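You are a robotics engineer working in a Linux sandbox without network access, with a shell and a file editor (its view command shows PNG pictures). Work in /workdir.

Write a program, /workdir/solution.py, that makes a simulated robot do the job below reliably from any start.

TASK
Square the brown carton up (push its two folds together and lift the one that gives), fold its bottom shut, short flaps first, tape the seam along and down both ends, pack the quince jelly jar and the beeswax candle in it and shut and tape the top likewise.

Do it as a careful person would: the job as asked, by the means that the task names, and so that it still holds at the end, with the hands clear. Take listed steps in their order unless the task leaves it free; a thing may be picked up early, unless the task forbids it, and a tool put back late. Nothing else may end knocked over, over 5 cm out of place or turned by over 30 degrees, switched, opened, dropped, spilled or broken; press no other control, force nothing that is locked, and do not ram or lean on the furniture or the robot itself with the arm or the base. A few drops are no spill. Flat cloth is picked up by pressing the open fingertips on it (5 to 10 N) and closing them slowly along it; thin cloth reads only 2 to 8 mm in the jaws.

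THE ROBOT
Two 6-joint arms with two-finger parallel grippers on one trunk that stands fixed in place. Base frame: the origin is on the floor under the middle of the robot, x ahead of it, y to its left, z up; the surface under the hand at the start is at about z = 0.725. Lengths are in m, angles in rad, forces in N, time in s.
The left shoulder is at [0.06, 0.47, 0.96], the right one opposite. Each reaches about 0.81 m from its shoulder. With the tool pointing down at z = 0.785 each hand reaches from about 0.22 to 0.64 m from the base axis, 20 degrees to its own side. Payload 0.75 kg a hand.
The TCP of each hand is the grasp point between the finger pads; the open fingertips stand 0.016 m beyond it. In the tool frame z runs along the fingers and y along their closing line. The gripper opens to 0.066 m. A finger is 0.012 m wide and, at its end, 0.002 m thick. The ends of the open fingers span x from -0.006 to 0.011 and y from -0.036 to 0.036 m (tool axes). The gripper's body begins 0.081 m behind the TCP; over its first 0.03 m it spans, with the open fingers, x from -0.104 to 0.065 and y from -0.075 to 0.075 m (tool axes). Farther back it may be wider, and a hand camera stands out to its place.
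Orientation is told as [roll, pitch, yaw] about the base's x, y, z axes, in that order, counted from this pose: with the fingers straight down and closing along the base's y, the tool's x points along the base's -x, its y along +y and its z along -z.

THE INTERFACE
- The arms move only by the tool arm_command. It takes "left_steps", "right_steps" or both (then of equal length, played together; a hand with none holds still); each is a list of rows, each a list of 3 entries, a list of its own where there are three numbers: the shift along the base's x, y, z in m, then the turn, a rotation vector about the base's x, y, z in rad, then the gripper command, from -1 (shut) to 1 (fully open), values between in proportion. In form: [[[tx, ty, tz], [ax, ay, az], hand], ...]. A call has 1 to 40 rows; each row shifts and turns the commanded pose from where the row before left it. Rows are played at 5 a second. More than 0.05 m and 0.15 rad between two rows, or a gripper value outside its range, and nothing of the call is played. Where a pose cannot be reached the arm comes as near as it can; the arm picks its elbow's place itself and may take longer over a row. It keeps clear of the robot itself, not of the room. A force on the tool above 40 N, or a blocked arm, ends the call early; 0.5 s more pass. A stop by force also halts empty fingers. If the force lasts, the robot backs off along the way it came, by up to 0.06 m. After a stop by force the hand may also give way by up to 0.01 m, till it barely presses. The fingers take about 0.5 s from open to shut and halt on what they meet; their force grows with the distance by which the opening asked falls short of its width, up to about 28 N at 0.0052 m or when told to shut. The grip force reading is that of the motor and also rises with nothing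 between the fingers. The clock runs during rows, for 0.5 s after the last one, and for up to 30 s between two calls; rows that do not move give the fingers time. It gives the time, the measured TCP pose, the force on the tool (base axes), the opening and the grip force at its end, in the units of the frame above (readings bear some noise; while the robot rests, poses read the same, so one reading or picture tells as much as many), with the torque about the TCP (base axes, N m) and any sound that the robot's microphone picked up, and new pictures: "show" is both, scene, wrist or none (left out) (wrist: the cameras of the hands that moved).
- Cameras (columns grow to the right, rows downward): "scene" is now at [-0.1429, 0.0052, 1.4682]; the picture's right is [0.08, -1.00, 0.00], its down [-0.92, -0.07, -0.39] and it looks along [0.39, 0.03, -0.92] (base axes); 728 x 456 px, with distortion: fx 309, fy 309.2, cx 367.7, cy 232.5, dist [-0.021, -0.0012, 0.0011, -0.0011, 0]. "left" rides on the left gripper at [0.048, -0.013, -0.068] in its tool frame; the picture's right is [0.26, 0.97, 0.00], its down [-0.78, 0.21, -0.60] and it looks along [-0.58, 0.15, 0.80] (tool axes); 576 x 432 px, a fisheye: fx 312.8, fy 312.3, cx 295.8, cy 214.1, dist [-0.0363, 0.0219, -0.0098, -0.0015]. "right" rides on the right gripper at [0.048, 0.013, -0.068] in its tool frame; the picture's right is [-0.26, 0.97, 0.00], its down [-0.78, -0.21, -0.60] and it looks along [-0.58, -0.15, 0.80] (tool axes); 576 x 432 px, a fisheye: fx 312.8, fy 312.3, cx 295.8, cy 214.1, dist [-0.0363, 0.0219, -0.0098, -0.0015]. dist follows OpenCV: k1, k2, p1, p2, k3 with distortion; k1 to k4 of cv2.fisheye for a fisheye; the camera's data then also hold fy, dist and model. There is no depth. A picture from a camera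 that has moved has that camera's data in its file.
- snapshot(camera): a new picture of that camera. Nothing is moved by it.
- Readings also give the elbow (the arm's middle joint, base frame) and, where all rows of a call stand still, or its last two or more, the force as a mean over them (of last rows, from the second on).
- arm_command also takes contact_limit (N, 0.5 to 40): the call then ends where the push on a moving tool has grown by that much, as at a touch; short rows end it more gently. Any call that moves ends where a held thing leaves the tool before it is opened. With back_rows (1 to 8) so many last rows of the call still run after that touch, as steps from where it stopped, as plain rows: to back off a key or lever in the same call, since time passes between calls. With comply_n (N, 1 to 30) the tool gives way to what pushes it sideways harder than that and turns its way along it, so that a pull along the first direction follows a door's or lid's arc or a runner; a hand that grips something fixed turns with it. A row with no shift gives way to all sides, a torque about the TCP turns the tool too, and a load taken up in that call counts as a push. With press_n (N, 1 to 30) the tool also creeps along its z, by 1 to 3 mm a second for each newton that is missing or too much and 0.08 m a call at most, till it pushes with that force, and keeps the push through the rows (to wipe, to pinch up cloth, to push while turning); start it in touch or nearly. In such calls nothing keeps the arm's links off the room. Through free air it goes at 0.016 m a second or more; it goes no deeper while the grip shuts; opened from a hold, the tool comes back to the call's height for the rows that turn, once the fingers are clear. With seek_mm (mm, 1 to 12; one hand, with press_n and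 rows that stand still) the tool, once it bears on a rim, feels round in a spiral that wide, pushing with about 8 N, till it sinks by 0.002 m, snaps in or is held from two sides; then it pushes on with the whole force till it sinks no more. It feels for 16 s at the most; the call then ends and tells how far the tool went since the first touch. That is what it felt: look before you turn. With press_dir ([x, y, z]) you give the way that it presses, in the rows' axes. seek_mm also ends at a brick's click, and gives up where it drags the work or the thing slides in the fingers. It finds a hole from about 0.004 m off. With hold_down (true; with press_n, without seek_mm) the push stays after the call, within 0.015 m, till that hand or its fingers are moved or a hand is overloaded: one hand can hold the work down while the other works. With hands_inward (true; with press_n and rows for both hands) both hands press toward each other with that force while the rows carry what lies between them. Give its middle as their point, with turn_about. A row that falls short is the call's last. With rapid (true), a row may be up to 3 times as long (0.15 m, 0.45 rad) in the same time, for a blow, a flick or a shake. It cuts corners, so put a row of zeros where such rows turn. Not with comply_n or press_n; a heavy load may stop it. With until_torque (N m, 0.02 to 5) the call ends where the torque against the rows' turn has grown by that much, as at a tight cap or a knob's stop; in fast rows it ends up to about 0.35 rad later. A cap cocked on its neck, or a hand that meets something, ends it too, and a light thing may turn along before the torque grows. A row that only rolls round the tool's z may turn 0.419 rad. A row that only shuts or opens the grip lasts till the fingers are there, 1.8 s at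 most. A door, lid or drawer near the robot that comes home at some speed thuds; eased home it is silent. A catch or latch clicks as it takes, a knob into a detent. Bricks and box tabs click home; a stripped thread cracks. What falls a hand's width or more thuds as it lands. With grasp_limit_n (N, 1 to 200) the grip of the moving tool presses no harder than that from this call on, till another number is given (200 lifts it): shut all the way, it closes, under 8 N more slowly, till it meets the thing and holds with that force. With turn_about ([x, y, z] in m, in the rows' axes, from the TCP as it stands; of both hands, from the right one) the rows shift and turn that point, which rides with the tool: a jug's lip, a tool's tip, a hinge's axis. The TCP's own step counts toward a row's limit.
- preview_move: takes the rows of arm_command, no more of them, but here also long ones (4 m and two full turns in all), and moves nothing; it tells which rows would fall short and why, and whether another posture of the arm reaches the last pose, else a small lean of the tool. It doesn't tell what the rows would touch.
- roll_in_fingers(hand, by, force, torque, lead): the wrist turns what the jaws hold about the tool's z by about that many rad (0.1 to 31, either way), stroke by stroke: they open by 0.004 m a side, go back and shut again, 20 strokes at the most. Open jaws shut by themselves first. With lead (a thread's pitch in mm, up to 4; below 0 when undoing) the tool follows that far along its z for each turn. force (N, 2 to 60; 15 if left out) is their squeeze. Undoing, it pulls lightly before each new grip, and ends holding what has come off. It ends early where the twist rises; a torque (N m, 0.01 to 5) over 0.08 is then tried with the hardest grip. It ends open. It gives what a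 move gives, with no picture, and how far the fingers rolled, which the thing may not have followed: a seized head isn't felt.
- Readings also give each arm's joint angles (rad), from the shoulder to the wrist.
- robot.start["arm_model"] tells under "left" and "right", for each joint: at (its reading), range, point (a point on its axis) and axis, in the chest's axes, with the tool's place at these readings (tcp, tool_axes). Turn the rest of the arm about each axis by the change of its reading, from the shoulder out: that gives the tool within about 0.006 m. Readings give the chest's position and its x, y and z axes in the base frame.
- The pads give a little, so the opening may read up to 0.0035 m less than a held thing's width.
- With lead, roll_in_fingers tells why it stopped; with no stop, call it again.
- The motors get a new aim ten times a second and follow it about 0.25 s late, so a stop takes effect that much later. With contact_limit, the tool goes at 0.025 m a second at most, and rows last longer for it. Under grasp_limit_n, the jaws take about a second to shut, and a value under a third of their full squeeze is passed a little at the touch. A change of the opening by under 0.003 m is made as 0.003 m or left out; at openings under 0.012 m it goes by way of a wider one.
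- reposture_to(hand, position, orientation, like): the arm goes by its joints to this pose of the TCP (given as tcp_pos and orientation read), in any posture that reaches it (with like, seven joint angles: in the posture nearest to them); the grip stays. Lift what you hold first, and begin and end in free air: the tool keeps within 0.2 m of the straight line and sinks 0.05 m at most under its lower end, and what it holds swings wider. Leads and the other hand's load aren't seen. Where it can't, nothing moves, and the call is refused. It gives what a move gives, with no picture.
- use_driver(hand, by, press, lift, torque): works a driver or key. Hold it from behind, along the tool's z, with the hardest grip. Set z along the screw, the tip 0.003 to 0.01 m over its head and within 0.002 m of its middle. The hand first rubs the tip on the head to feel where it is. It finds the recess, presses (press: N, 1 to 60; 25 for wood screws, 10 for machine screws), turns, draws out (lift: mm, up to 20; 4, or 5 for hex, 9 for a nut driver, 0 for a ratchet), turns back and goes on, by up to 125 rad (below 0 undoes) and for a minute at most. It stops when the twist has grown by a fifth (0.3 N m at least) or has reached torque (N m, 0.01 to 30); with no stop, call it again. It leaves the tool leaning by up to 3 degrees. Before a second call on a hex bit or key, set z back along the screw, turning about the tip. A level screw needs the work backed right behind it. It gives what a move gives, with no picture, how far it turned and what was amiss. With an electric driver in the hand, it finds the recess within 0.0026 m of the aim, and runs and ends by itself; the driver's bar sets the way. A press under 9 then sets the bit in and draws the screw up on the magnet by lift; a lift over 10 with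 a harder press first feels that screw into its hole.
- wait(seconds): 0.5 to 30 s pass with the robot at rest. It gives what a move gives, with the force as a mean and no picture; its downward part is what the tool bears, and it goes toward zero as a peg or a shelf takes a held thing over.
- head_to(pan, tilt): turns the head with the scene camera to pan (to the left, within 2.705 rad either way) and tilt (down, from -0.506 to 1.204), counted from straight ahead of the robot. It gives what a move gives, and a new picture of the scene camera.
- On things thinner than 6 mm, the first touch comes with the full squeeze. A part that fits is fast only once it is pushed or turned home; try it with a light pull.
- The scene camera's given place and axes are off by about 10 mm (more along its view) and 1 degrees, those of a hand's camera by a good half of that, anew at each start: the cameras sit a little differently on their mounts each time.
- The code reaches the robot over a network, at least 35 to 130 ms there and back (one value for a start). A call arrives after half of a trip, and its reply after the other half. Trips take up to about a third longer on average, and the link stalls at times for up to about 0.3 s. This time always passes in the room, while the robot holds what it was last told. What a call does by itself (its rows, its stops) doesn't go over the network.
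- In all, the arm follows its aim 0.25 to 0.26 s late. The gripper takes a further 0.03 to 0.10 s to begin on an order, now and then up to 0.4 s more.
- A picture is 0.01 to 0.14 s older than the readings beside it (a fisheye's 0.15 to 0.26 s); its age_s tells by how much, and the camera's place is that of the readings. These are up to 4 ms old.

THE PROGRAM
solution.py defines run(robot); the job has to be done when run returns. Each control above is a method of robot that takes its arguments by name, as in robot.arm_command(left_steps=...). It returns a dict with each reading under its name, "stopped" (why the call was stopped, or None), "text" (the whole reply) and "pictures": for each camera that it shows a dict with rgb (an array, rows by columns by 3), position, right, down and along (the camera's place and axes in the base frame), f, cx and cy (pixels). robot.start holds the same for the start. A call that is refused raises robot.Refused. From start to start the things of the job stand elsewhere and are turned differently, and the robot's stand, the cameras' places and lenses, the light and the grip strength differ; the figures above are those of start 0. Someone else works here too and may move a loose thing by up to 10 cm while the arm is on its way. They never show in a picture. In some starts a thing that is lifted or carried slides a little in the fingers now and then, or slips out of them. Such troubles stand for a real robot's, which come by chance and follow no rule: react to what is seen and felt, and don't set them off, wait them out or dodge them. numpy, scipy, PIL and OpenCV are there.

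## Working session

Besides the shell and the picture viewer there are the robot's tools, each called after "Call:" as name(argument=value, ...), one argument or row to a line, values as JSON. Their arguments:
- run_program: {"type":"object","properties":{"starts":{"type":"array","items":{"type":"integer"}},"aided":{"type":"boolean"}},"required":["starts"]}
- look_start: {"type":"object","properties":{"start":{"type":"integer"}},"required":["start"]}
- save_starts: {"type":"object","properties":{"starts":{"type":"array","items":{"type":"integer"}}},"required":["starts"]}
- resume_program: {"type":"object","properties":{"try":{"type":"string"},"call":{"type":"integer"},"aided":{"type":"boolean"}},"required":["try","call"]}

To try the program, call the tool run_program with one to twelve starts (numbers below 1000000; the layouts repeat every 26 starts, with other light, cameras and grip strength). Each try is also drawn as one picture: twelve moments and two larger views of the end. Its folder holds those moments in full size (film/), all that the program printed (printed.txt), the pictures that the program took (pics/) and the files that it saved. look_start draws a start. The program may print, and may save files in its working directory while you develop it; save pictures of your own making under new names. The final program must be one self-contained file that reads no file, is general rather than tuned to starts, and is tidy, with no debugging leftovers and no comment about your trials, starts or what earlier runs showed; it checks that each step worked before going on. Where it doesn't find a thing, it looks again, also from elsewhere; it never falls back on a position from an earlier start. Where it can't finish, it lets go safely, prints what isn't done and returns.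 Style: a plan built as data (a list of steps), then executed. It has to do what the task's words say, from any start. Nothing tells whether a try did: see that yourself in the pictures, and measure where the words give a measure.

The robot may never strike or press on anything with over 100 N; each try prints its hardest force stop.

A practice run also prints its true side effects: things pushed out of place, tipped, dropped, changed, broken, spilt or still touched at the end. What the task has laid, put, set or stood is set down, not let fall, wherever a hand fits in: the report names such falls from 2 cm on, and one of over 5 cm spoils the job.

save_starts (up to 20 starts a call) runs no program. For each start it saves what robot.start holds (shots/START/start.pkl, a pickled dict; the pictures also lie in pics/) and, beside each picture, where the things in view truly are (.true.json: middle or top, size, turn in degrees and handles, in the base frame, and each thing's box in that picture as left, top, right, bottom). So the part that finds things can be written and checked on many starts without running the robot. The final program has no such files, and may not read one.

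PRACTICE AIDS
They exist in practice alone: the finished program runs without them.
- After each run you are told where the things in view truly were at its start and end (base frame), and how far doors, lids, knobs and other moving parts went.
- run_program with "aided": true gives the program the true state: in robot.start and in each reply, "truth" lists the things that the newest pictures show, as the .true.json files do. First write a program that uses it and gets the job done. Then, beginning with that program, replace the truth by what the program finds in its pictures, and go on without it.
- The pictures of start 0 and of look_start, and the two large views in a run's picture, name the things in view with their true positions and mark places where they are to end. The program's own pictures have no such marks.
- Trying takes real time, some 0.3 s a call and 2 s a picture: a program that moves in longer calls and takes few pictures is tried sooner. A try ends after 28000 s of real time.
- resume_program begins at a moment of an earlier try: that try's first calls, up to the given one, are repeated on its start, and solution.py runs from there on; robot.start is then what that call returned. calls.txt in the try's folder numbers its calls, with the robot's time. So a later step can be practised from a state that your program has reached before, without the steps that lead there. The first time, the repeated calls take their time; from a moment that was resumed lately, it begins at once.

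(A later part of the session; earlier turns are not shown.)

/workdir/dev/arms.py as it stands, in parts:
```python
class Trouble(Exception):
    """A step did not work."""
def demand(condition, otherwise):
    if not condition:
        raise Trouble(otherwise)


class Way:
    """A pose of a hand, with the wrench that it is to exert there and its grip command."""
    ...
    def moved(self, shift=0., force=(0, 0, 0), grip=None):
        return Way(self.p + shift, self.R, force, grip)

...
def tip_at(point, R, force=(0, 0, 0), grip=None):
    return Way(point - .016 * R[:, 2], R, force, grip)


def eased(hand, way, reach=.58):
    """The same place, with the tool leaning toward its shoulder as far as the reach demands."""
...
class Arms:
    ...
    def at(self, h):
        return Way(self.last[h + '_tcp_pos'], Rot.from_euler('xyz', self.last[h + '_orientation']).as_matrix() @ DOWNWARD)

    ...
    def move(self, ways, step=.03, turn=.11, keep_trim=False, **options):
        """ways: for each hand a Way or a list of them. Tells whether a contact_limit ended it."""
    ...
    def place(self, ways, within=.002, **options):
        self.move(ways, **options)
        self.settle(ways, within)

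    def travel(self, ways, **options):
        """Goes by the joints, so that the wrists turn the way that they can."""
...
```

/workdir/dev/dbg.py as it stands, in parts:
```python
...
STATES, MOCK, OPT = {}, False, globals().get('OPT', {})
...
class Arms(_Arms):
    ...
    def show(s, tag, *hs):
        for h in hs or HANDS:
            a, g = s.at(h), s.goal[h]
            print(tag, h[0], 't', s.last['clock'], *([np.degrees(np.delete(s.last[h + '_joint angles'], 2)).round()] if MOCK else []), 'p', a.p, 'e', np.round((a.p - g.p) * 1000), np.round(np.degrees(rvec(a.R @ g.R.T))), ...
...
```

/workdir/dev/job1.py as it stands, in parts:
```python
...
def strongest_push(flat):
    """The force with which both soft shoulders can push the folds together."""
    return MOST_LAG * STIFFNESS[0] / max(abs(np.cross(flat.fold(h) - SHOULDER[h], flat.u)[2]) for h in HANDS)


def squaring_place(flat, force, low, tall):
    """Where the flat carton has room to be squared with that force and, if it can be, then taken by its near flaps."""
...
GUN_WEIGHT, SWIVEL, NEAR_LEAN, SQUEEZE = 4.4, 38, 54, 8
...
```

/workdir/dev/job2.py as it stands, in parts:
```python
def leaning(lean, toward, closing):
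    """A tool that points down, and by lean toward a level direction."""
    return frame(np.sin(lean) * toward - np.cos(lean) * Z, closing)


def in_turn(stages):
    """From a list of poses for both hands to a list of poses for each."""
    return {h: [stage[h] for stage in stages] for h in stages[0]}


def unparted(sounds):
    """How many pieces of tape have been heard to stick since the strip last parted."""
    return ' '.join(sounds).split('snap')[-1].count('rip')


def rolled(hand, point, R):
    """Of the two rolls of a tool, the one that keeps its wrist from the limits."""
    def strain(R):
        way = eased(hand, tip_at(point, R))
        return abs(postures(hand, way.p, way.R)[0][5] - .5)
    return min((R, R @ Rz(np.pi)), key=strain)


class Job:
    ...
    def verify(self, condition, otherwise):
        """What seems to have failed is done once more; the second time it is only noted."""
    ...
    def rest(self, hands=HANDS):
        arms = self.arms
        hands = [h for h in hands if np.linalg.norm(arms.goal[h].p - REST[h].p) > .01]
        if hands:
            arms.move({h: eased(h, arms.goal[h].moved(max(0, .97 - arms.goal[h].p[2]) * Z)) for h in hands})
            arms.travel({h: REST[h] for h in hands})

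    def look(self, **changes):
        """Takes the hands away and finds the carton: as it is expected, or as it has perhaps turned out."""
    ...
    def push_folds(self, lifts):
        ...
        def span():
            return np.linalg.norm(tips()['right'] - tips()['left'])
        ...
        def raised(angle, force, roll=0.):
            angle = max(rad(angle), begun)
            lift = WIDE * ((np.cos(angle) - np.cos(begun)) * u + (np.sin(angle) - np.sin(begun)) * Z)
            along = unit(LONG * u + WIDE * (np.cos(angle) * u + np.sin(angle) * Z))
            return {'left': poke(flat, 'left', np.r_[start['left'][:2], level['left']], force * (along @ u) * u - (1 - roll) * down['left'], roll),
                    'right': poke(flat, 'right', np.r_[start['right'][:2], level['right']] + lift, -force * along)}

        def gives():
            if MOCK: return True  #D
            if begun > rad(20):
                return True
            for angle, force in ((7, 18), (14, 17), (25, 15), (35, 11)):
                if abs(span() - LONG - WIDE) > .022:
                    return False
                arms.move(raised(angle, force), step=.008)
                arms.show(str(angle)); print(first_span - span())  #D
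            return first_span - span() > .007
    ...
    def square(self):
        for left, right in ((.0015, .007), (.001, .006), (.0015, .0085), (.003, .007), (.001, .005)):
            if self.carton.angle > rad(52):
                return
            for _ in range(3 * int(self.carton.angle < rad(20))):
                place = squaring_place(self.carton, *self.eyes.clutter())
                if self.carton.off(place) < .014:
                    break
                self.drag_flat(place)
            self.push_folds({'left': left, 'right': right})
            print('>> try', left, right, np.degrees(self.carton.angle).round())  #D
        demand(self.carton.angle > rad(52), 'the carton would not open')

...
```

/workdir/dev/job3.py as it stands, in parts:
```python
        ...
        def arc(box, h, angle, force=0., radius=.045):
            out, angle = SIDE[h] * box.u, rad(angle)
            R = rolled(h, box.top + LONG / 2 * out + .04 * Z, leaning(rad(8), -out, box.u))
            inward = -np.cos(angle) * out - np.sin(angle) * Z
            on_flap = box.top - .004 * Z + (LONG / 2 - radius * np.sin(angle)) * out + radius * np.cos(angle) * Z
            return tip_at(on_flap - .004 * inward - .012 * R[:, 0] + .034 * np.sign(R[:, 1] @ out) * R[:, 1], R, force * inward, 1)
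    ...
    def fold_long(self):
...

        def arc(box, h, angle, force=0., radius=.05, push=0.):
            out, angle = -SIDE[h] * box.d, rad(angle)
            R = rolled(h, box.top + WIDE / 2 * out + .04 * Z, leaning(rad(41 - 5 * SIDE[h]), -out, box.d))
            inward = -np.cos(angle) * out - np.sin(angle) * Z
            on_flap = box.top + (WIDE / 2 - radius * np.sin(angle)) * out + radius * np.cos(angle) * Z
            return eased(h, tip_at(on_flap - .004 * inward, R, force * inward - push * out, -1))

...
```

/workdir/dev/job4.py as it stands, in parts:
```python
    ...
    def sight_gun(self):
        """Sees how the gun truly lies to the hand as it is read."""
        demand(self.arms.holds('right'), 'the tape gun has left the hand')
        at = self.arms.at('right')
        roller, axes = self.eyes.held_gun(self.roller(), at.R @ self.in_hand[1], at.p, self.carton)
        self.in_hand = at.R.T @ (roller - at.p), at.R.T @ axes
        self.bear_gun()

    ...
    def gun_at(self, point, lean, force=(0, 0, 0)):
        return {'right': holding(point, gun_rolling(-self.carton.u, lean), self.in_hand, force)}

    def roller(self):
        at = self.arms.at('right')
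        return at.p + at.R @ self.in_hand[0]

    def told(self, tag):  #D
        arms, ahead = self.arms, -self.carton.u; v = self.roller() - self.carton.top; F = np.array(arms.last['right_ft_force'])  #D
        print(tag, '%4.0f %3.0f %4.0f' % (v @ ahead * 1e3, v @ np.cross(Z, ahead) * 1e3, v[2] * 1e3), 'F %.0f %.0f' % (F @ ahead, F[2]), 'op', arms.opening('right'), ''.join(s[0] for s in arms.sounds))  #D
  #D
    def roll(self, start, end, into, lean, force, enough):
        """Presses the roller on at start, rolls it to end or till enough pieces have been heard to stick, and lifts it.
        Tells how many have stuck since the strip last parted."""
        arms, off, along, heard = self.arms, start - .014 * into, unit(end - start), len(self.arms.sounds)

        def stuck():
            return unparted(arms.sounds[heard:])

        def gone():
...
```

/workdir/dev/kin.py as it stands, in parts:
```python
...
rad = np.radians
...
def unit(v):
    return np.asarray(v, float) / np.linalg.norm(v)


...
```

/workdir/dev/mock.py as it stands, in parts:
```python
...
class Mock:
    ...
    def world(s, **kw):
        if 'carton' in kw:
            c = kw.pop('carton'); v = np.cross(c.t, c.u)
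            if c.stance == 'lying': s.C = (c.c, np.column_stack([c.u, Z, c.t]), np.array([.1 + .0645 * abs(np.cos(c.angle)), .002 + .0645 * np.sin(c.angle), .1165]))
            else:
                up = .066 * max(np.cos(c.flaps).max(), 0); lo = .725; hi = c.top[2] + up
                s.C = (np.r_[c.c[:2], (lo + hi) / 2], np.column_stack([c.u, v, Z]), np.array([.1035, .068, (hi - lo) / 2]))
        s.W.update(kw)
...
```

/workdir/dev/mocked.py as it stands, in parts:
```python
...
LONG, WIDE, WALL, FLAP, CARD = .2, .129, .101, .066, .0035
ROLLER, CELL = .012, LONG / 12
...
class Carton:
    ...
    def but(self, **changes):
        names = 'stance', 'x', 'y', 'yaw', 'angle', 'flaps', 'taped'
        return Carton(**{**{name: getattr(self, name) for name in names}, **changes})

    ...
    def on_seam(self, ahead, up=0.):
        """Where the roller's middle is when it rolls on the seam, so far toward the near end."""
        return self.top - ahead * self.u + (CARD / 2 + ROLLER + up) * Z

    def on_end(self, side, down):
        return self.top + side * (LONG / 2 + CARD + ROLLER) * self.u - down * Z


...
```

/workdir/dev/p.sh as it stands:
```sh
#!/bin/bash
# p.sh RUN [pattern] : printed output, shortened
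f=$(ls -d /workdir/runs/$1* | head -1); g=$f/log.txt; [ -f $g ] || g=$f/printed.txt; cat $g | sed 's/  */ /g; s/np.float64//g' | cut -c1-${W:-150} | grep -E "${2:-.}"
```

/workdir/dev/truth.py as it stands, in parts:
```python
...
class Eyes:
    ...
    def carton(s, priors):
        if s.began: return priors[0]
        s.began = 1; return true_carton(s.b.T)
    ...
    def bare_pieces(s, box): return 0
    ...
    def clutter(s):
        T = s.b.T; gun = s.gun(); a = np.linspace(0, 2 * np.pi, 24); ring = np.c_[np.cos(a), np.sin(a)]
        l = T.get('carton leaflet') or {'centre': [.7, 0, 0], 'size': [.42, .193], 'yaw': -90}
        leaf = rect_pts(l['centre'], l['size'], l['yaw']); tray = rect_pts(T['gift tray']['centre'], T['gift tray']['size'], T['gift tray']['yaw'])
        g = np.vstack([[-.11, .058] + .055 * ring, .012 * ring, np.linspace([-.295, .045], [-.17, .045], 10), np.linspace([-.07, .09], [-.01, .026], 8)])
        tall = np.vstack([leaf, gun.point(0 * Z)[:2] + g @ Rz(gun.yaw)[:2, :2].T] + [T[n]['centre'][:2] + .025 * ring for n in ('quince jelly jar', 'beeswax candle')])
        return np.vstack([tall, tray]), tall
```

```bash
cd /workdir/dev; cp -r . ../dev_bak11 2>/dev/null; python3 - <<'E'
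import re
s=open('job2.py').read()
s=s.replace("""            for angle, force in ((7, 18), (14, 17), (25, 15), (35, 11)):
                if abs(span() - LONG - WIDE) > .022:
                    return False
                arms.move(raised(angle, force), step=.008)
""","""            for angle, share in ((7, 1), (14, .95), (25, .83), (35, .6)):
                if abs(span() - LONG - WIDE) > .022:
                    return False
                arms.move(raised(angle, share * min(21, strongest_push(flat))), step=.008)
""")
s=s.replace("""        for left, right in ((.0015, .007), (.001, .006), (.0015, .0085), (.003, .007), (.001, .005)):
""","""        for force, left, right in ((18.5, .0015, .007), (21.5, .001, .006), (21.5, .0015, .0085), (21.5, .003, .007), (21.5, .001, .005)):
""")
s=s.replace("squaring_place(self.carton, *self.eyes.clutter())","squaring_place(self.carton, force, *self.eyes.clutter())")
s=s.replace("def arc(box, h, angle, force=0., radius=.05, push=0.):","def arc(box, h, angle, force=0., radius=.044, push=0.):")
open('job2.py','w').write(s)
E
cat dbg.py dbg2.py logwrap.py res.py; ls ../runs | tail -8
```

```text
import pickle, copy, traceback
STATES, MOCK, OPT = {}, False, globals().get('OPT', {})
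def _pack(v):
    if isinstance(v, Way): return ('__way', v.p.copy(), v.R.copy(), v.wrench.copy(), v.grip)
    if type(v).__name__ == 'Carton': return ('__carton', {n: getattr(v, n) for n in ('stance', 'x', 'y', 'yaw', 'angle', 'flaps', 'taped')})
    if type(v).__name__ == 'Spot': return ('__spot', v.p.copy(), v.yaw)
    if type(v) is dict: return {k: _pack(x) for k, x in v.items()}
    if type(v) is list: return [_pack(x) for x in v]
    return copy.deepcopy(v)
def _unpack(v):
    if isinstance(v, tuple) and v and isinstance(v[0], str):
        if v[0] == '__way': return Way(v[1], v[2], v[3][:3], v[4], v[3][3:])
        if v[0] == '__carton': return Carton(**v[1])
        if v[0] == '__spot': return Spot(v[1], v[2])
    if type(v) is dict: return {k: _unpack(x) for k, x in v.items()}
    if type(v) is list: return [_unpack(x) for x in v]
    return v
np.set_printoptions(precision=3, suppress=True, linewidth=200)
_demand = demand
def demand(c, why):
    if not c and MOCK and 'reach' not in why and 'flip' not in why: return
    _demand(c, why)
_Arms = Arms
class Arms(_Arms):
    job = None
    def __init__(s, robot):
        global MOCK
        MOCK = getattr(robot._r, 'mock', 0) is True
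        s.T = {}; s.now = {}; s.sounds = []; super().__init__(robot); s.note(robot.start)
    def note(s, r):
        if r.get('truth'):
            s.now = {t['name'].replace('brown carton ', ''): t for t in r['truth']}; s.T.update(s.now)
        for l in r.get('text', '').split('\n'):
            if 'out of reach' in l: print('   !!!', l[:200])
        if r.get('heard') and set(str(r['heard']).replace(',', ' ').split()) - {'rip', 'snap'}: print('   ))', r['heard'])
        if r.get('stopped'): print('   STOP', r['stopped'][:110])
        super().note(r)
        if s.job is not None and 'left_tcp_pos' in r:
            STATES[round(s.last['clock'], 1)] = dict(arms=_pack({k: v for k, v in s.__dict__.items() if k not in ('robot', 'last', 'now', 'job', 'T')}), index=s.index,
                job=_pack({k: v for k, v in s.job.__dict__.items() if k not in ('arms', 'eyes')}), mount=getattr(s.job.eyes, 'mount', None))
        return r
    def world(s, **kw):
        if MOCK: s.robot._r.world(**kw)
    def show(s, tag, *hs):
        for h in hs or HANDS:
            a, g = s.at(h), s.goal[h]
            print(tag, h[0], 't', s.last['clock'], *([np.degrees(np.delete(s.last[h + '_joint angles'], 2)).round()] if MOCK else []), 'p', a.p, 'e', np.round((a.p - g.p) * 1000), np.round(np.degrees(rvec(a.R @ g.R.T))), 'F', s.last[h + '_ft_force'], 'op', s.opening(h))
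    def snap(s, c='scene', say=True):
        r = s.note(s.robot.snapshot(camera=c))
        if say and r.get('truth'): s.state()
        return r['pictures'][c]
    def state(s):
        T = s.now; g = lambda n: ('%.0f' % (T[n]['now'] + 0.01)) if n in T else '?'
        w = [T[n]['now'] for n in ('left wall', 'right wall') if n in T] + [180 - T[n]['now'] for n in ('back wall',) if n in T]
        o = ['wall', '%.0f' % w[0] if w else '?']
        for e in ('bottom', 'top'): o += [e[0] + '[' + ' '.join(g(f'{k} {e} flap') for k in ('left', 'right', 'front', 'back')) + ']']
        for n, t in T.items():
            if n == 'brown carton' or (('jar' in n or 'candle' in n) and t['centre'][1] < .2): o.append(f"{n[-3:]} {t['centre']} y{t['yaw']} t{t['tilt']}")
            elif 'tape' in n and 'gun' not in n: o.append(str(t))
        print('   TRUE', *o)
def restore(job, setbacks):
    a = job.arms; a.index = 0
    if 'RESUME' in globals():
        S = pickle.loads(RESUME); a.__dict__.update(_unpack(S['arms'])); job.__dict__.update(_unpack(S['job'])); job.eyes.mount = S['mount']; a.index = S['index']
        if MOCK: a.robot._r.pose = {h: (a.order[h].p, a.order[h].R) for h in HANDS}
    a.job = job; a.index = OPT.get('start', a.index)
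    if OPT.get('recover'):
        job.recover(); a.index -= PLAN[a.index].back
    if 'pre' in OPT: exec(OPT['pre'], globals(), {'job': job})
    return a.index
def mark(job, index, setbacks):
    a = job.arms; a.index = index; a.wait(.5); name = PLAN[index].action.__name__ if index < len(PLAN) else 'end'
    STATES[round(a.last['clock'], 1)]['before'] = name
    print('==== STEP', index, name, 't', a.last['clock'])
    return index == OPT.get('stop')
def setback(job, trouble, setbacks):
    print('   at t', job.arms.last['clock'], ' '.join(f'{f.name}:{f.lineno}' for f in traceback.extract_tb(trouble.__traceback__)[1:]))
    if not MOCK: job.arms.snap()
    return MOCK or sum(setbacks.values()) >= OPT.get('setbacks', 6)
def true_carton(T):
    exs = [s * np.array(T[n]['axis']) for n, s in (('front bottom flap', -1), ('back bottom flap', 1), ('front top flap', 1), ('back top flap', -1)) if n in T]
    eys = [-np.array(T[n]['axis']) for n in ('left wall', 'back wall', 'right wall') if n in T]
    w = [T[n]['now'] for n in ('left wall', 'right wall') if n in T] + [180 - T[n]['now'] for n in ('back wall',) if n in T]
    if not exs or not eys or 'brown carton' not in T: return None
    ex = unit(np.mean(exs, 0)); ey = np.mean(eys, 0); ey = unit(ey - ex * (ey @ ex)); ez = np.cross(ex, ey); th = rad(w[0])
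    d = np.cos(th) * ex + np.sin(th) * ez; c = np.array(T['brown carton']['centre']) + .0018 * ez + .0645 * d
    u = ex if ex[1] < 0 else -ex
    if abs(ez[2]) > .99: return Carton('lying', c[0], c[1], np.arctan2(u[1], u[0]), np.arccos(u @ (d if d[2] > 0 else -d)))
    if abs(ey[2]) > .99: return Carton('inverted' if ey[2] < 0 else 'upright', c[0], c[1], np.arctan2(u[1], u[0]), np.arccos(u @ (d if d @ np.cross(Z, u) > 0 else -d)))
def _report(s, name, f, q):
    T = s.arms.now; e = ''
    if name == 'carton':
        c = true_carton(T)
        if c: e = ('STANCE ' + c.stance if c.stance != f.stance else '') + 'err ' + str(np.r_[(f.x - c.x) * 1e3, (f.y - c.y) * 1e3, np.degrees([f.yaw - c.yaw, f.angle - c.angle])].round())
        print('   seen carton', f.stance, f.c[:2], 'yaw %.0f angle %.0f' % (np.degrees(f.yaw), np.degrees(f.angle)), np.degrees(f.flaps[1:]).round(), 'q %.2f' % q, e)
        if T: s.arms.state()
    elif name == 'held':
        (o1, A1), (o0, A0) = f
        if 'green tape gun' in T:
            g = T['green tape gun']; d = unit(np.array(g['centre']) - g['handles'][0]); z = unit(np.cross(d, -s.arms.at('right').R[:, 1])); x = rot(-z * np.arcsin(.185)) @ d
            o = np.array(g['handles'][0]) + .237 * x - .0275 * np.cross(z, x) + .0055 * z; e = 'err ' + str(np.round(((o1 if q > 1.6 else o0) - o) @ A1 * 1e3))
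        print('   held q %.2f' % q, 'change', np.round((o1 - o0) @ A0 * 1e3), np.degrees(rvec(A0.T @ A1)).round(), e)
    elif name == 'tape gun':
        if 'green tape gun' in T:
            g = T['green tape gun']; e = 'err %s %.0f tilt %s' % (np.round((f.point(np.array([-.234, .034, 0])) - g['handles'][0]) * 1e3), np.degrees(f.yaw) - g['yaw'], g['tilt'])
        print('   seen gun', f.p, 'yaw %.0f q %.2f' % (np.degrees(f.yaw), q), e)
    else:
        if name in T: e = 'err %s tilt %s' % (np.round((f.p - T[name]['centre'])[:2] * 1e3), T[name]['tilt'])
        print('   seen', name, f.p, 'q %.2f' % q, e)
Eyes.report = _report


import pickle as _pk
_run = run
class _Log:
    def __init__(s, r):
        s._r = r; s.start = r.start; s.Refused = r.Refused; s.log = [('start', {}, s._strip(r.start))]
    def _strip(s, r):
        r = dict(r); r['pictures'] = {c: {k: (v if k != 'rgb' else int(np.asarray(v, np.int64).sum())) for k, v in p.items()} for c, p in (r.get('pictures') or {}).items()}; return r
    def __getattr__(s, n):
        def f(**kw):
            r = getattr(s._r, n)(**kw); s.log.append((n, kw, s._strip(r))); return r
        return f
def run(robot):
    import sys, traceback
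    L = _Log(robot); mock = getattr(robot, 'mock', False) is True
    if mock: return _run(L)
    out = sys.stdout; sys.stdout = open('log.txt', 'w', buffering=1); note = ''
    try: _run(L)
    except Exception as e:
        note = 'EXC %r at %s' % (e, ' '.join(f'{f.name}:{f.lineno}' for f in traceback.extract_tb(e.__traceback__)[2:])); print(note)
    finally:
        sys.stdout = out; _pk.dump(L.log, open('log.pkl', 'wb')); _pk.dump(STATES, open('states.pkl', 'wb'))
        print(*[l[:160] for l in open('log.txt').read().split('\n') if l.startswith(('EXC', '>>', 'Not ', 'Done', 'Setback'))][-12:], sep='\n')
"""python3 res.py RUN [INDEX|cCALL] -> ord.py with the state before that step (its first time); without, lists the steps"""
import sys, pickle, glob
run = glob.glob('/workdir/runs/' + sys.argv[1] + '*')[0]
calls = [(int(l.split()[0]), float(l.split()[1]), l.split()[3]) for l in open(run + '/calls.txt') if l.split()[0].isdigit()]
S = pickle.load(open(run + '/states.pkl', 'rb'))
def call_at(t): return min((c for c in calls if c[2] == 'wait'), key=lambda c: abs(c[1] - t))[0]
if len(sys.argv) < 3:
    print([(v['index'], v['before'], t, call_at(t)) for t, v in S.items() if 'before' in v]); sys.exit()
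if sys.argv[2][0] == 'c': n = int(sys.argv[2][1:]); t = [c[1] for c in calls if c[0] == n][0]; k = min(S, key=lambda x: abs(x - t))
else: k = [t for t, v in S.items() if 'before' in v and v['index'] == int(sys.argv[2])][int(sys.argv[3]) if len(sys.argv) > 3 else 0]; n = call_at(k)
print('try', run.split('/')[-1], 'call', n, 't', k); open('/workdir/dev/ord.py', 'w').write('RESUME = %r\n' % pickle.dumps(S[k]))
078_start7
079_start15
080_start15
081_start7
082_start1
082_start15
082_start2
082_start5
```

```bash
cd /workdir/dev; W=170 ./p.sh 082_start1 | sed -n 1,200p | grep -n -i -E "press|rolled|harder|sounds|tape|==|setback|held" | head -120
```

```text
1:==== STEP 0 begin t 1.1
4:==== STEP 1 square t 15.2
18:pressed l t 57.2 p [0.436 0.166 0.737] e [ 2. 4. -1.] [0. 0. 1.] F [-3.3, 7.3, 1.9] op 0.0
19:pressed r t 57.2 p [ 0.446 -0.148 0.759] e [3. 1. 2.] [ 0. -1. 0.] F [-0.4, -8.6, 1.0] op 0.066
33:rolled l t 67.6 p [0.428 0.168 0.741] e [-7. -6. -2.] [-0. 2. -2.] F [-0.1, 3.7, 0.1] op 0.0
34:rolled r t 67.6 p [ 0.451 -0.073 0.87 ] e [7. 3. 2.] [ 0. -1. 0.] F [-2.1, -6.7, 4.9] op 0.066
41:==== STEP 2 stand t 93.7
53:==== STEP 3 fold_short t 133.2
64:==== STEP 4 fold_long t 168.8
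84:==== STEP 5 hold_shut t 214.3
90:==== STEP 6 take_gun t 231.9
94: held q 2.60 change [ 2. -1. 14.] [-4. -2. -1.] err [-5. -3. 1.]
95:==== STEP 7 tape_far_end t 266.5
96: held q 2.69 change [3. 2. 5.] [-1. -0. 0.] err [-3. -3. 5.]
97: held q 2.94 change [ 0. -1. -0.] [ 0. 0. -0.] err [-3. -4. 3.]
98:press -103 -1 -42 F -7 -5 op 0.022 r
99:press -98 -1 -41 F -6 -4 op 0.0224 r
100:press -93 -1 -41 F -7 -4 op 0.0224 r
101: held q 3.12 change [ 5. 20. -10.] [1. 2. 5.] err [-3. -6. 2.]
102:rolled -108 -2 -4 F -5 -6 op 0.0232 rrr
103:==== STEP 8 tape_seam t 290.3
104: held q 2.71 change [ 0. -17. -13.] [ 2. 5. -5.] err [-8. -8. 1.]
105:press -92 -2 19 F -1 8 op 0.0216 rrrr
106:press -91 4 19 F 1 -3 op 0.0216 rrrr
107: held q 2.72 change [ 0. -1. 1.] [-1. 0. -1.] err [ -8. -10. 1.]
108:rolled -33 2 18 F -1 -0 op 0.0216 rrrrrr
109: held q 2.45 change [ 1. 4. -1.] [2. 0. 1.] err [-10. -8. -1.]
110:press -50 -3 19 F -0 9 op 0.0216 rrrrrrrr
111:press -49 1 19 F -0 -0 op 0.0216 rrrrrrrr
112: held q 2.43 change [ 1. 1. -0.] [ 0. -0. -0.] err [-7. -7. -3.]
113:rolled 58 -2 17 F -2 3 op 0.0216 rrrrrrrrrrrrrr
114: held q 2.38 change [9. 5. 1.] [-1. -0. -1.] err [-6. -5. -2.]
115:press 50 -2 14 F 1 4 op 0.0216 rrrrrrrrrrrrrr
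116: held q 2.49 change [1. 3. 0.] [ 0. -0. 1.] err [-5. -4. -3.]
117:harder 9
118:harder 11
119:harder 13
120:rolled 94 1 1 F -4 3 op 0.0228 rrrrrrrrrrrrrrrr
121: held q 2.33 change [ 4. -8. -11.] [-0. 3. -2.] err [-7. -6. -2.]
122:press 46 0 9 F 1 3 op 0.0216 rrrrrrrrrrrrrrrrsrr
123:press 46 -0 7 F 1 5 op 0.0216 rrrrrrrrrrrrrrrrsrr
124:press 45 0 5 F 2 4 op 0.0216 rrrrrrrrrrrrrrrrsrr
125: held q 2.35 change [ 2. 14. -2.] [0. 0. 3.] err [-7. -7. -4.]
126:rolled 93 1 10 F -4 2 op 0.022 rrrrrrrrrrrrrrrrsrrrrr
127:==== STEP 9 tape_near_end t 385.3
128:held l t 392.4 p [ 0.436 -0.03 0.912] e [3. 2. 7.] [-0. 1. 1.] F [0.3, 0.0, 16.0] op 0.032
129: held q 2.59 change [ 1. -7. 2.] [-0. -1. -2.] err [-5. -3. -3.]
130:press 103 -6 -5 F 8 -4 op 0.0224 rrrrrrrrrrrrrrrrsrrrrrsr
131:press 104 -5 -10 F 12 -4 op 0.0224 rrrrrrrrrrrrrrrrsrrrrrsr
132:press 103 -3 -10 F 11 -4 op 0.0228 rrrrrrrrrrrrrrrrsrrrrrsr
133: held q 2.61 change [ -3. -26. 1.] [ 3. -1. -6.] err [-2. -2. -8.]
134:rolled 119 -2 -44 F 7 -3 op 0.0228 rrrrrrrrrrrrrrrrsrrrrrsrr
135:sounds rrrrrrrrrrrrrrrrsrrrrrsrrs
136:==== STEP 10 return_gun t 426.3
137: held q 2.65 change [-3. 2. -5.] [1. 0. 0.] err [ 5. 8. -10.]
141:==== STEP 11 check_tape t 460.1
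144: tape [0.42 0.59 0.58 0.58 0.58 0.58 0.58 0.58 0.58 0.58 0.58 0.58 0.41 0.52] [0.41 0.42 0.42 0.42 0.42 0.42 0.42 0.42 0.42 0.42 0.42 0.42 0.4 0.41]
145:Setback (check the tape of the bottom): the strip of tape seems to have a gap
146: at t 460.1 check_tape:1514 verify:1040 demand:298 demand:94
150:==== STEP 5 hold_shut t 471.4
156:==== STEP 6 take_gun t 488.5
160: STOP stopped in row 6 (right hand): the held thing left the tool; the commanded pose is now the measured one
161:Setback (take the tape gun): stopped in row 6 (right hand): the held thing left the tool; the commanded pose is now the measured one
166:==== STEP 5 hold_shut t 539.4
172:==== STEP 6 take_gun t 557.7
177:Setback (take the tape gun): the right hand cannot reach [ 0.488 -0.246 0.753]
182:==== STEP 5 hold_shut t 599.1
188:==== STEP 6 take_gun t 615.8
193:Setback (take the tape gun): the right hand cannot reach [ 0.49 -0.251 0.753]
198:==== STEP 5 hold_shut t 655.4
```

```bash
cd /workdir/dev; python3 - <<'E'
s=open('job2.py').read()
a=s.index('def unparted'); b=s.index('def rolled')
s=s[:a]+'''def strips(sounds):
    """How many pieces of tape have been heard to stick before the strip parted, between its partings and since."""
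    return [part.count('rip') for part in ' '.join(sounds).split('snap')]


'''+s[b:]
open('job2.py','w').write(s)
s=open('job4.py').read()
a=s.index('    def roll(self')
s=s[:a]+'''    def roll(self, start, end, into, lean, force):
        """Presses the roller on at start, rolls it to end, harder where the tape is not heard to stick, and lifts it."""
        arms, off, along, heard = self.arms, start - .014 * into, unit(end - start), len(self.arms.sounds)
        length, clear = (end - start) @ along, self.carton.on_seam(0, .008)[2]

        def stuck():
            return sum(strips(arms.sounds[heard:]))

        def gone():
            return (self.roller() - start) @ along
        arms.shift('right', max(0, clear - self.roller()[2]) * Z, step=.012)
        arms.place(self.gun_at(np.r_[off[:2], max(off[2], clear)], lean), .004, step=.015, turn=.07)
        self.sight_gun()
        arms.place(self.gun_at(off, lean), step=.012, turn=.07)
        depth = 0.
        for _ in range(3):
            arms.move(self.gun_at(start + depth * into, lean, force * into), step=.004)
            self.told('press')  #D
            gap = np.clip((self.roller() - start) @ into - depth, -.01, .01)
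            gap *= not MOCK  #D
            if abs(gap) < .003:
                break
            depth += .8 * gap
        before = self.roller()
        self.sight_gun()
        depth += (self.roller() - before) @ into
        if gone() > .007:
            arms.move(self.gun_at(start + depth * into, lean, force * into), step=.003, turn=.03)
            self.told('back')  #D
        aim = gone()
        count, due = stuck(), aim + (CELL + .002 if stuck() else .6 * CELL)
        while aim < length + .009 and gone() < length - .002:
            if due < gone() < length - .012 and force < 12:
                force += 2
                print('harder', force)  #D
            else:
                aim += np.clip(length - gone(), .004, .008)
            arms.move(self.gun_at(start + aim * along + depth * into, lean, force * into), step=.003, turn=.03)
            if stuck() != count:
                count, due = stuck(), gone() + CELL + .002
        self.told('rolled'); arms.sounds += ['rip'] * 9 * MOCK  #D
        last = start + gone() * along + depth * into
        arms.move(in_turn([self.gun_at(last - up * into, lean) for up in (0, .016)]), step=.006)

    def lay(self, pieces, start, end, into, lean):
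        """Rolls till at least so many pieces stick in one pass: if need be again, harder, and from a little elsewhere.
        Tells whether they have joined on to the strip."""
        along, sounds, first = unit(end - start), self.arms.sounds, len(self.arms.sounds)
        for force, back, aside in ((7, 0, 0), (9, .007, 0), (9, -.005, .008), (9, .007, -.008), (9, 0, .015), (9, 0, -.015)):
            shift, heard = aside * self.carton.d, len(sounds)
            self.roll(start + shift - back * along, end + shift, into, lean, force)
            if max(strips(sounds[heard:])) >= pieces:
                return strips(sounds[first:])[0] > 0
        raise Trouble('the tape would not stick')

    def tape_far_end(self):
        """Rolls up the far wall and onto the seam: again, and nearer to the corner, if the strip parts there."""
        arms, box = self.arms, self.carton
        arms.world(box=(box.top - .085 * Z, np.column_stack([box.u, box.d, Z]), np.array([.1035, .068, .085])))  #D
        arms.move(self.gun_at(box.on_seam(-.15, .03) - .02 * box.d, -8), step=.02)
        self.sight_gun()
        for nearer in (0, .005, .01):
            self.lay(3, box.on_end(1, .042), box.on_end(1, -nearer / 2), -box.u, -8)
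            if self.lay(2, box.on_seam(-.096 - nearer), box.on_seam(-.042), -Z, 13):
                break

    def tape_seam(self):
        """Now that the first pieces keep the flaps down, the left hand makes way."""
        arms, box = self.arms, self.carton
        hand = arms.at('left')
        arms.move({'left': [hand, hand.moved(.02 * Z), hand.moved(.05 * Z - .06 * box.u + .14 * box.d)]}, step=.008)
        arms.travel({'left': Way([.34, .24, 1.], self.beside_seam(0)['left'].R, grip=0)})
        self.lay(5, box.on_seam(-.05), box.on_seam(.066), -Z, 15)
        self.carton = box.but(taped=True)

    def beside_seam(self, back, force=0.):
        box = self.carton
        R = leaning(rad(42), -box.d, box.u)
        return {'left': eased('left', tip_at(box.top + .015 * box.u + .042 * box.d + .002 * Z - back * R[:, 2], R, -force * Z, 0))}

    def tape_near_end(self):
        """The left hand keeps the carton in its place. At the end the gun is drawn off, which cuts the strip."""
        arms, box = self.arms, self.carton
        arms.move(self.gun_at(box.on_seam(.056, .016), NEAR_LEAN), step=.015, turn=.07)
        arms.place(self.beside_seam(.04), .004)
        arms.move(in_turn([self.beside_seam(.004), self.beside_seam(0, 12)]), step=.006)
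        arms.show('held', 'left')  #D
        for nearer in (0, .005, .01):
            self.lay(1, box.on_seam(.056), box.on_seam(.1 + nearer), -Z, NEAR_LEAN)
            if self.lay(2, box.on_end(-1, .002 - nearer / 2), box.on_end(-1, .045), box.u, NEAR_LEAN):
                break
        stages = (.025, .04, 40), (.05, .03, 30), (.055, -.035, 22)
        arms.move(in_turn([self.gun_at(box.on_end(-1, down) - out * box.u, lean) for out, down, lean in stages]), step=.008, turn=.06)
        arms.move(self.gun_at(box.on_seam(.14, .02) - .13 * box.d, 10), step=.015)
        print('sounds', ''.join(s[0] for s in arms.sounds))  #D
        arms.sounds += ['snap'] * MOCK  #D
        demand(not strips(arms.sounds)[-1], 'the tape was not cut')
        arms.move(in_turn([self.beside_seam(0), self.beside_seam(.06)]), step=.008)
        self.rest(['left'])

    def check_tape(self):
        self.verify(not self.eyes.bare_pieces(self.look()), 'the strip of tape seems to have a gap')
'''
open('job4.py','w').write(s)
E
W=200 ./p.sh 082_start5 | sed -n '/STEP 12/,$p' | head -50; W=200 ./p.sh 082_start1 | sed -n '156,185p'
```

```text
==== STEP 12 straighten t 493.9
 TRUE wall 87 b[105 ? 91 91] t[0 ? 1 0] ton [0.358, -0.136, 0.841] y-28.0 t90
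 stayed? 5 mm q 1.22
clamped l t 505.5 p [ 0.32 -0.046 0.92 ] e [2. 1. 4.] [ 1. 1. -0.] F [-6.1, 4.1, -2.1] op 0.0661
clamped r t 505.5 p [ 0.452 -0.117 0.913] e [-2. 4. -3.] [-0. 0. -0.] F [6.8, -1.7, -1.9] op 0.0661
carried l t 511.0 p [0.428 0.073 0.927] e [-5. -4. 5.] [ 1. 2. -1.] F [-2.9, 9.4, -1.3] op 0.0661
carried r t 511.0 p [ 0.435 -0.076 0.924] e [2. 1. 1.] [-2. -0. 0.] F [-0.6, -8.1, 0.5] op 0.0661
 seen carton inverted [ 0.441 -0.006] yaw -87 angle 86 [103. 90. 90.] q 2.00 err [ 1. 0. 1. -1.]
 TRUE wall 87 b[105 105 91 91] t[0 0 ? ?] ton [0.373, -0.005, 0.841] y-88.0 t90
==== STEP 13 lay_down t 522.9
 TRUE wall 87 b[105 105 91 91] t[0 0 1 1] ton [0.373, -0.005, 0.841] y-88.0 t90
 stayed? 0 mm q 1.83
clamped l t 534.0 p [0.353 0.059 0.856] e [-7. -8. 5.] [ 0. 0. -2.] F [0.4, -0.3, -2.2] op 0.0661
clamped r t 534.0 p [ 0.358 -0.077 0.854] e [-9. 10. 3.] [-1. -0. 2.] F [1.2, 0.8, -3.2] op 0.0661
carried l t 541.6 p [0.431 0.056 0.889] e [-17. -22. 3.] [-0. 1. -1.] F [-4.7, 2.5, -0.1] op 0.0661
carried r t 541.6 p [ 0.433 -0.058 0.896] e [-15. 20. 10.] [ 0. -1. 2.] F [-5.3, -4.4, 7.3] op 0.0661
 not seen carton q 0.77
 seen carton lying [ 0.598 -0.01 ] yaw -84 angle 87 [0. 0. 0.] q 0.97 
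 TRUE wall ? b[? ? ? ?] t[-1 -1 ? ?] ton [0.682, 0.003, 0.846] y-85.0 t127
Setback (lay it on its side): the carton is not to be seen
 at t 561.3 lay_down:1550 clasp:1543 look:1055 carton:837 search:833 demand:298 demand:94
 TRUE wall ? b[? ? ? ?] t[-1 -1 ? ?] ton [0.682, 0.003, 0.846] y-85.0 t127
 not seen carton q 0.70
 seen carton lying [ 0.63 -0.028] yaw -83 angle 107 [0. 0. 0.] q 0.91 
 TRUE wall ? b[? ? ? ?] t[-1 -1 ? ?] ton [0.682, 0.003, 0.846] y-85.0 t127
==== STEP 12 straighten t 574.8
==== STEP 13 lay_down t 575.8
==== STEP 14 stand t 576.9
 TRUE wall 87 b[105 105 ? 91] t[-1 -1 1 1] ton [0.682, 0.003, 0.846] y-85.0 t127
 stayed? 184 mm q 1.09
 not seen carton q 0.83
 seen carton lying [ 0.625 -0.006] yaw -83 angle 87 [0. 0. 0.] q 1.09 
 TRUE wall ? b[? ? ? ?] t[-1 -1 ? ?] ton [0.682, 0.003, 0.846] y-85.0 t127
Setback (stand it on its bottom): the carton is not to be seen
 at t 596.8 stand:1202 hover:1071 approach:1066 look:1055 carton:837 search:833 demand:298 demand:94
 TRUE wall ? b[? ? ? ?] t[-1 -1 ? ?] ton [0.682, 0.003, 0.846] y-85.0 t127
 not seen carton q 1.19
 seen carton lying [ 0.631 -0.005] yaw -83 angle 88 [0. 0. 0.] q 1.10 
 TRUE wall ? b[? ? ? ?] t[-1 -1 ? ?] ton [0.682, 0.003, 0.846] y-85.0 t127
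==== STEP 14 stand t 610.4
 TRUE wall 87 b[105 105 ? 91] t[-1 -1 1 1] ton [0.682, 0.003, 0.846] y-85.0 t127
 stayed? 172 mm q 1.10
 not seen carton q 0.81
 seen carton lying [ 0.606 -0.019] yaw -111 angle 74 [0. 0. 0.] q 0.89 
 TRUE wall ? b[? ? ? ?] t[-1 -1 ? ?] ton [0.682, 0.003, 0.846] y-85.0 t127
Setback (stand it on its bottom): the carton is not to be seen
 at t 630.2 stand:1202 hover:1071 approach:1066 look:1055 carton:837 search:833 demand:298 demand:94
 TRUE wall ? b[? ? ? ?] t[-1 -1 ? ?] ton [0.682, 0.003, 0.846] y-85.0 t127
 not seen carton q 0.75
 seen carton lying [ 0.624 -0.006] yaw -82 angle 89 [0. 0. 0.] q 1.08 
==== STEP 6 take_gun t 488.5
 seen gun [ 0.377 -0.392 0.754] yaw -0 q 3.80 err [ 1. -1. 0.] 1 tilt 0
 gun stayed? 0 mm q 3.75
grip r t 507.9 p [ 0.304 -0.402 0.747] e [2. 1. 0.] [ 0. -0. 0.] F [-0.3, 0.4, -0.4] op 0.022
 STOP stopped in row 6 (right hand): the held thing left the tool; the commanded pose is now the measured one
Setback (take the tape gun): stopped in row 6 (right hand): the held thing left the tool; the commanded pose is now the measured one
 at t 520.7 take_gun:1383 show_gun:1366 move:222 demand:298 demand:94
 TRUE wall 87 b[103 ? 91 91] t[0 ? 1 1] ton [0.342, -0.107, 0.841] y-38.0 t90
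 seen carton inverted [ 0.385 -0.058] yaw -38 angle 88 [103. 53. 53.] q 1.76 err [-0. -0. 0. 1.]
 TRUE wall 87 b[103 ? 91 91] t[? ? 1 ?] ton [0.342, -0.107, 0.841] y-38.0 t90
==== STEP 5 hold_shut t 539.4
 TRUE wall 87 b[103 ? 91 91] t[0 ? 1 1] ton [0.342, -0.107, 0.841] y-38.0 t90
 stayed? 4 mm q 1.51
hold l t 555.9 p [ 0.325 -0.017 0.91 ] e [-7. -0. 0.] [ 0. 1. -0.] F [-1.0, -0.7, 12.7] op 0.0364
 TRUE wall 87 b[103 ? 91 91] t[0 ? 1 1] ton [0.342, -0.105, 0.841] y-39.0 t90
 stayed? 2 mm q 1.24
==== STEP 6 take_gun t 557.7
 seen gun [ 0.428 -0.288 0.754] yaw -157 q 3.71 err [-2. -3. 0.] 1 tilt 0
 gun off home 223 mm
 gun stayed? 0 mm q 3.73
grip r t 577.0 p [ 0.494 -0.247 0.746] e [ 0. 1. -1.] [-0. -0. 0.] F [-0.2, 0.1, 1.1] op 0.0236
Setback (take the tape gun): the right hand cannot reach [ 0.488 -0.246 0.753]
 at t 577.0 take_gun:1373 slide_gun:1340 place:242 move:211 next_posture:139 allowed_postures:134 demand:298 demand:94
 TRUE wall 87 b[103 ? 91 91] t[0 ? 1 1] ton [0.342, -0.105, 0.841] y-39.0 t90
 seen carton inverted [ 0.384 -0.052] yaw -39 angle 87 [103. 53. 53.] q 1.74 err [-2. -1. 1. 0.]
 TRUE wall 87 b[103 ? 91 91] t[? ? -0 ?] ton [0.341, -0.1, 0.841] y-40.0 t90
==== STEP 5 hold_shut t 599.1
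 TRUE wall 87 b[103 ? 91 91] t[0 ? -0 2] ton [0.341, -0.1, 0.841] y-40.0 t90
 stayed? 1 mm q 1.51
hold l t 614.0 p [ 0.324 -0.011 0.91 ] e [-8. -1. 1.] [-0. 1. -0.] F [-1.1, -2.0, 12.1] op 0.0364
```

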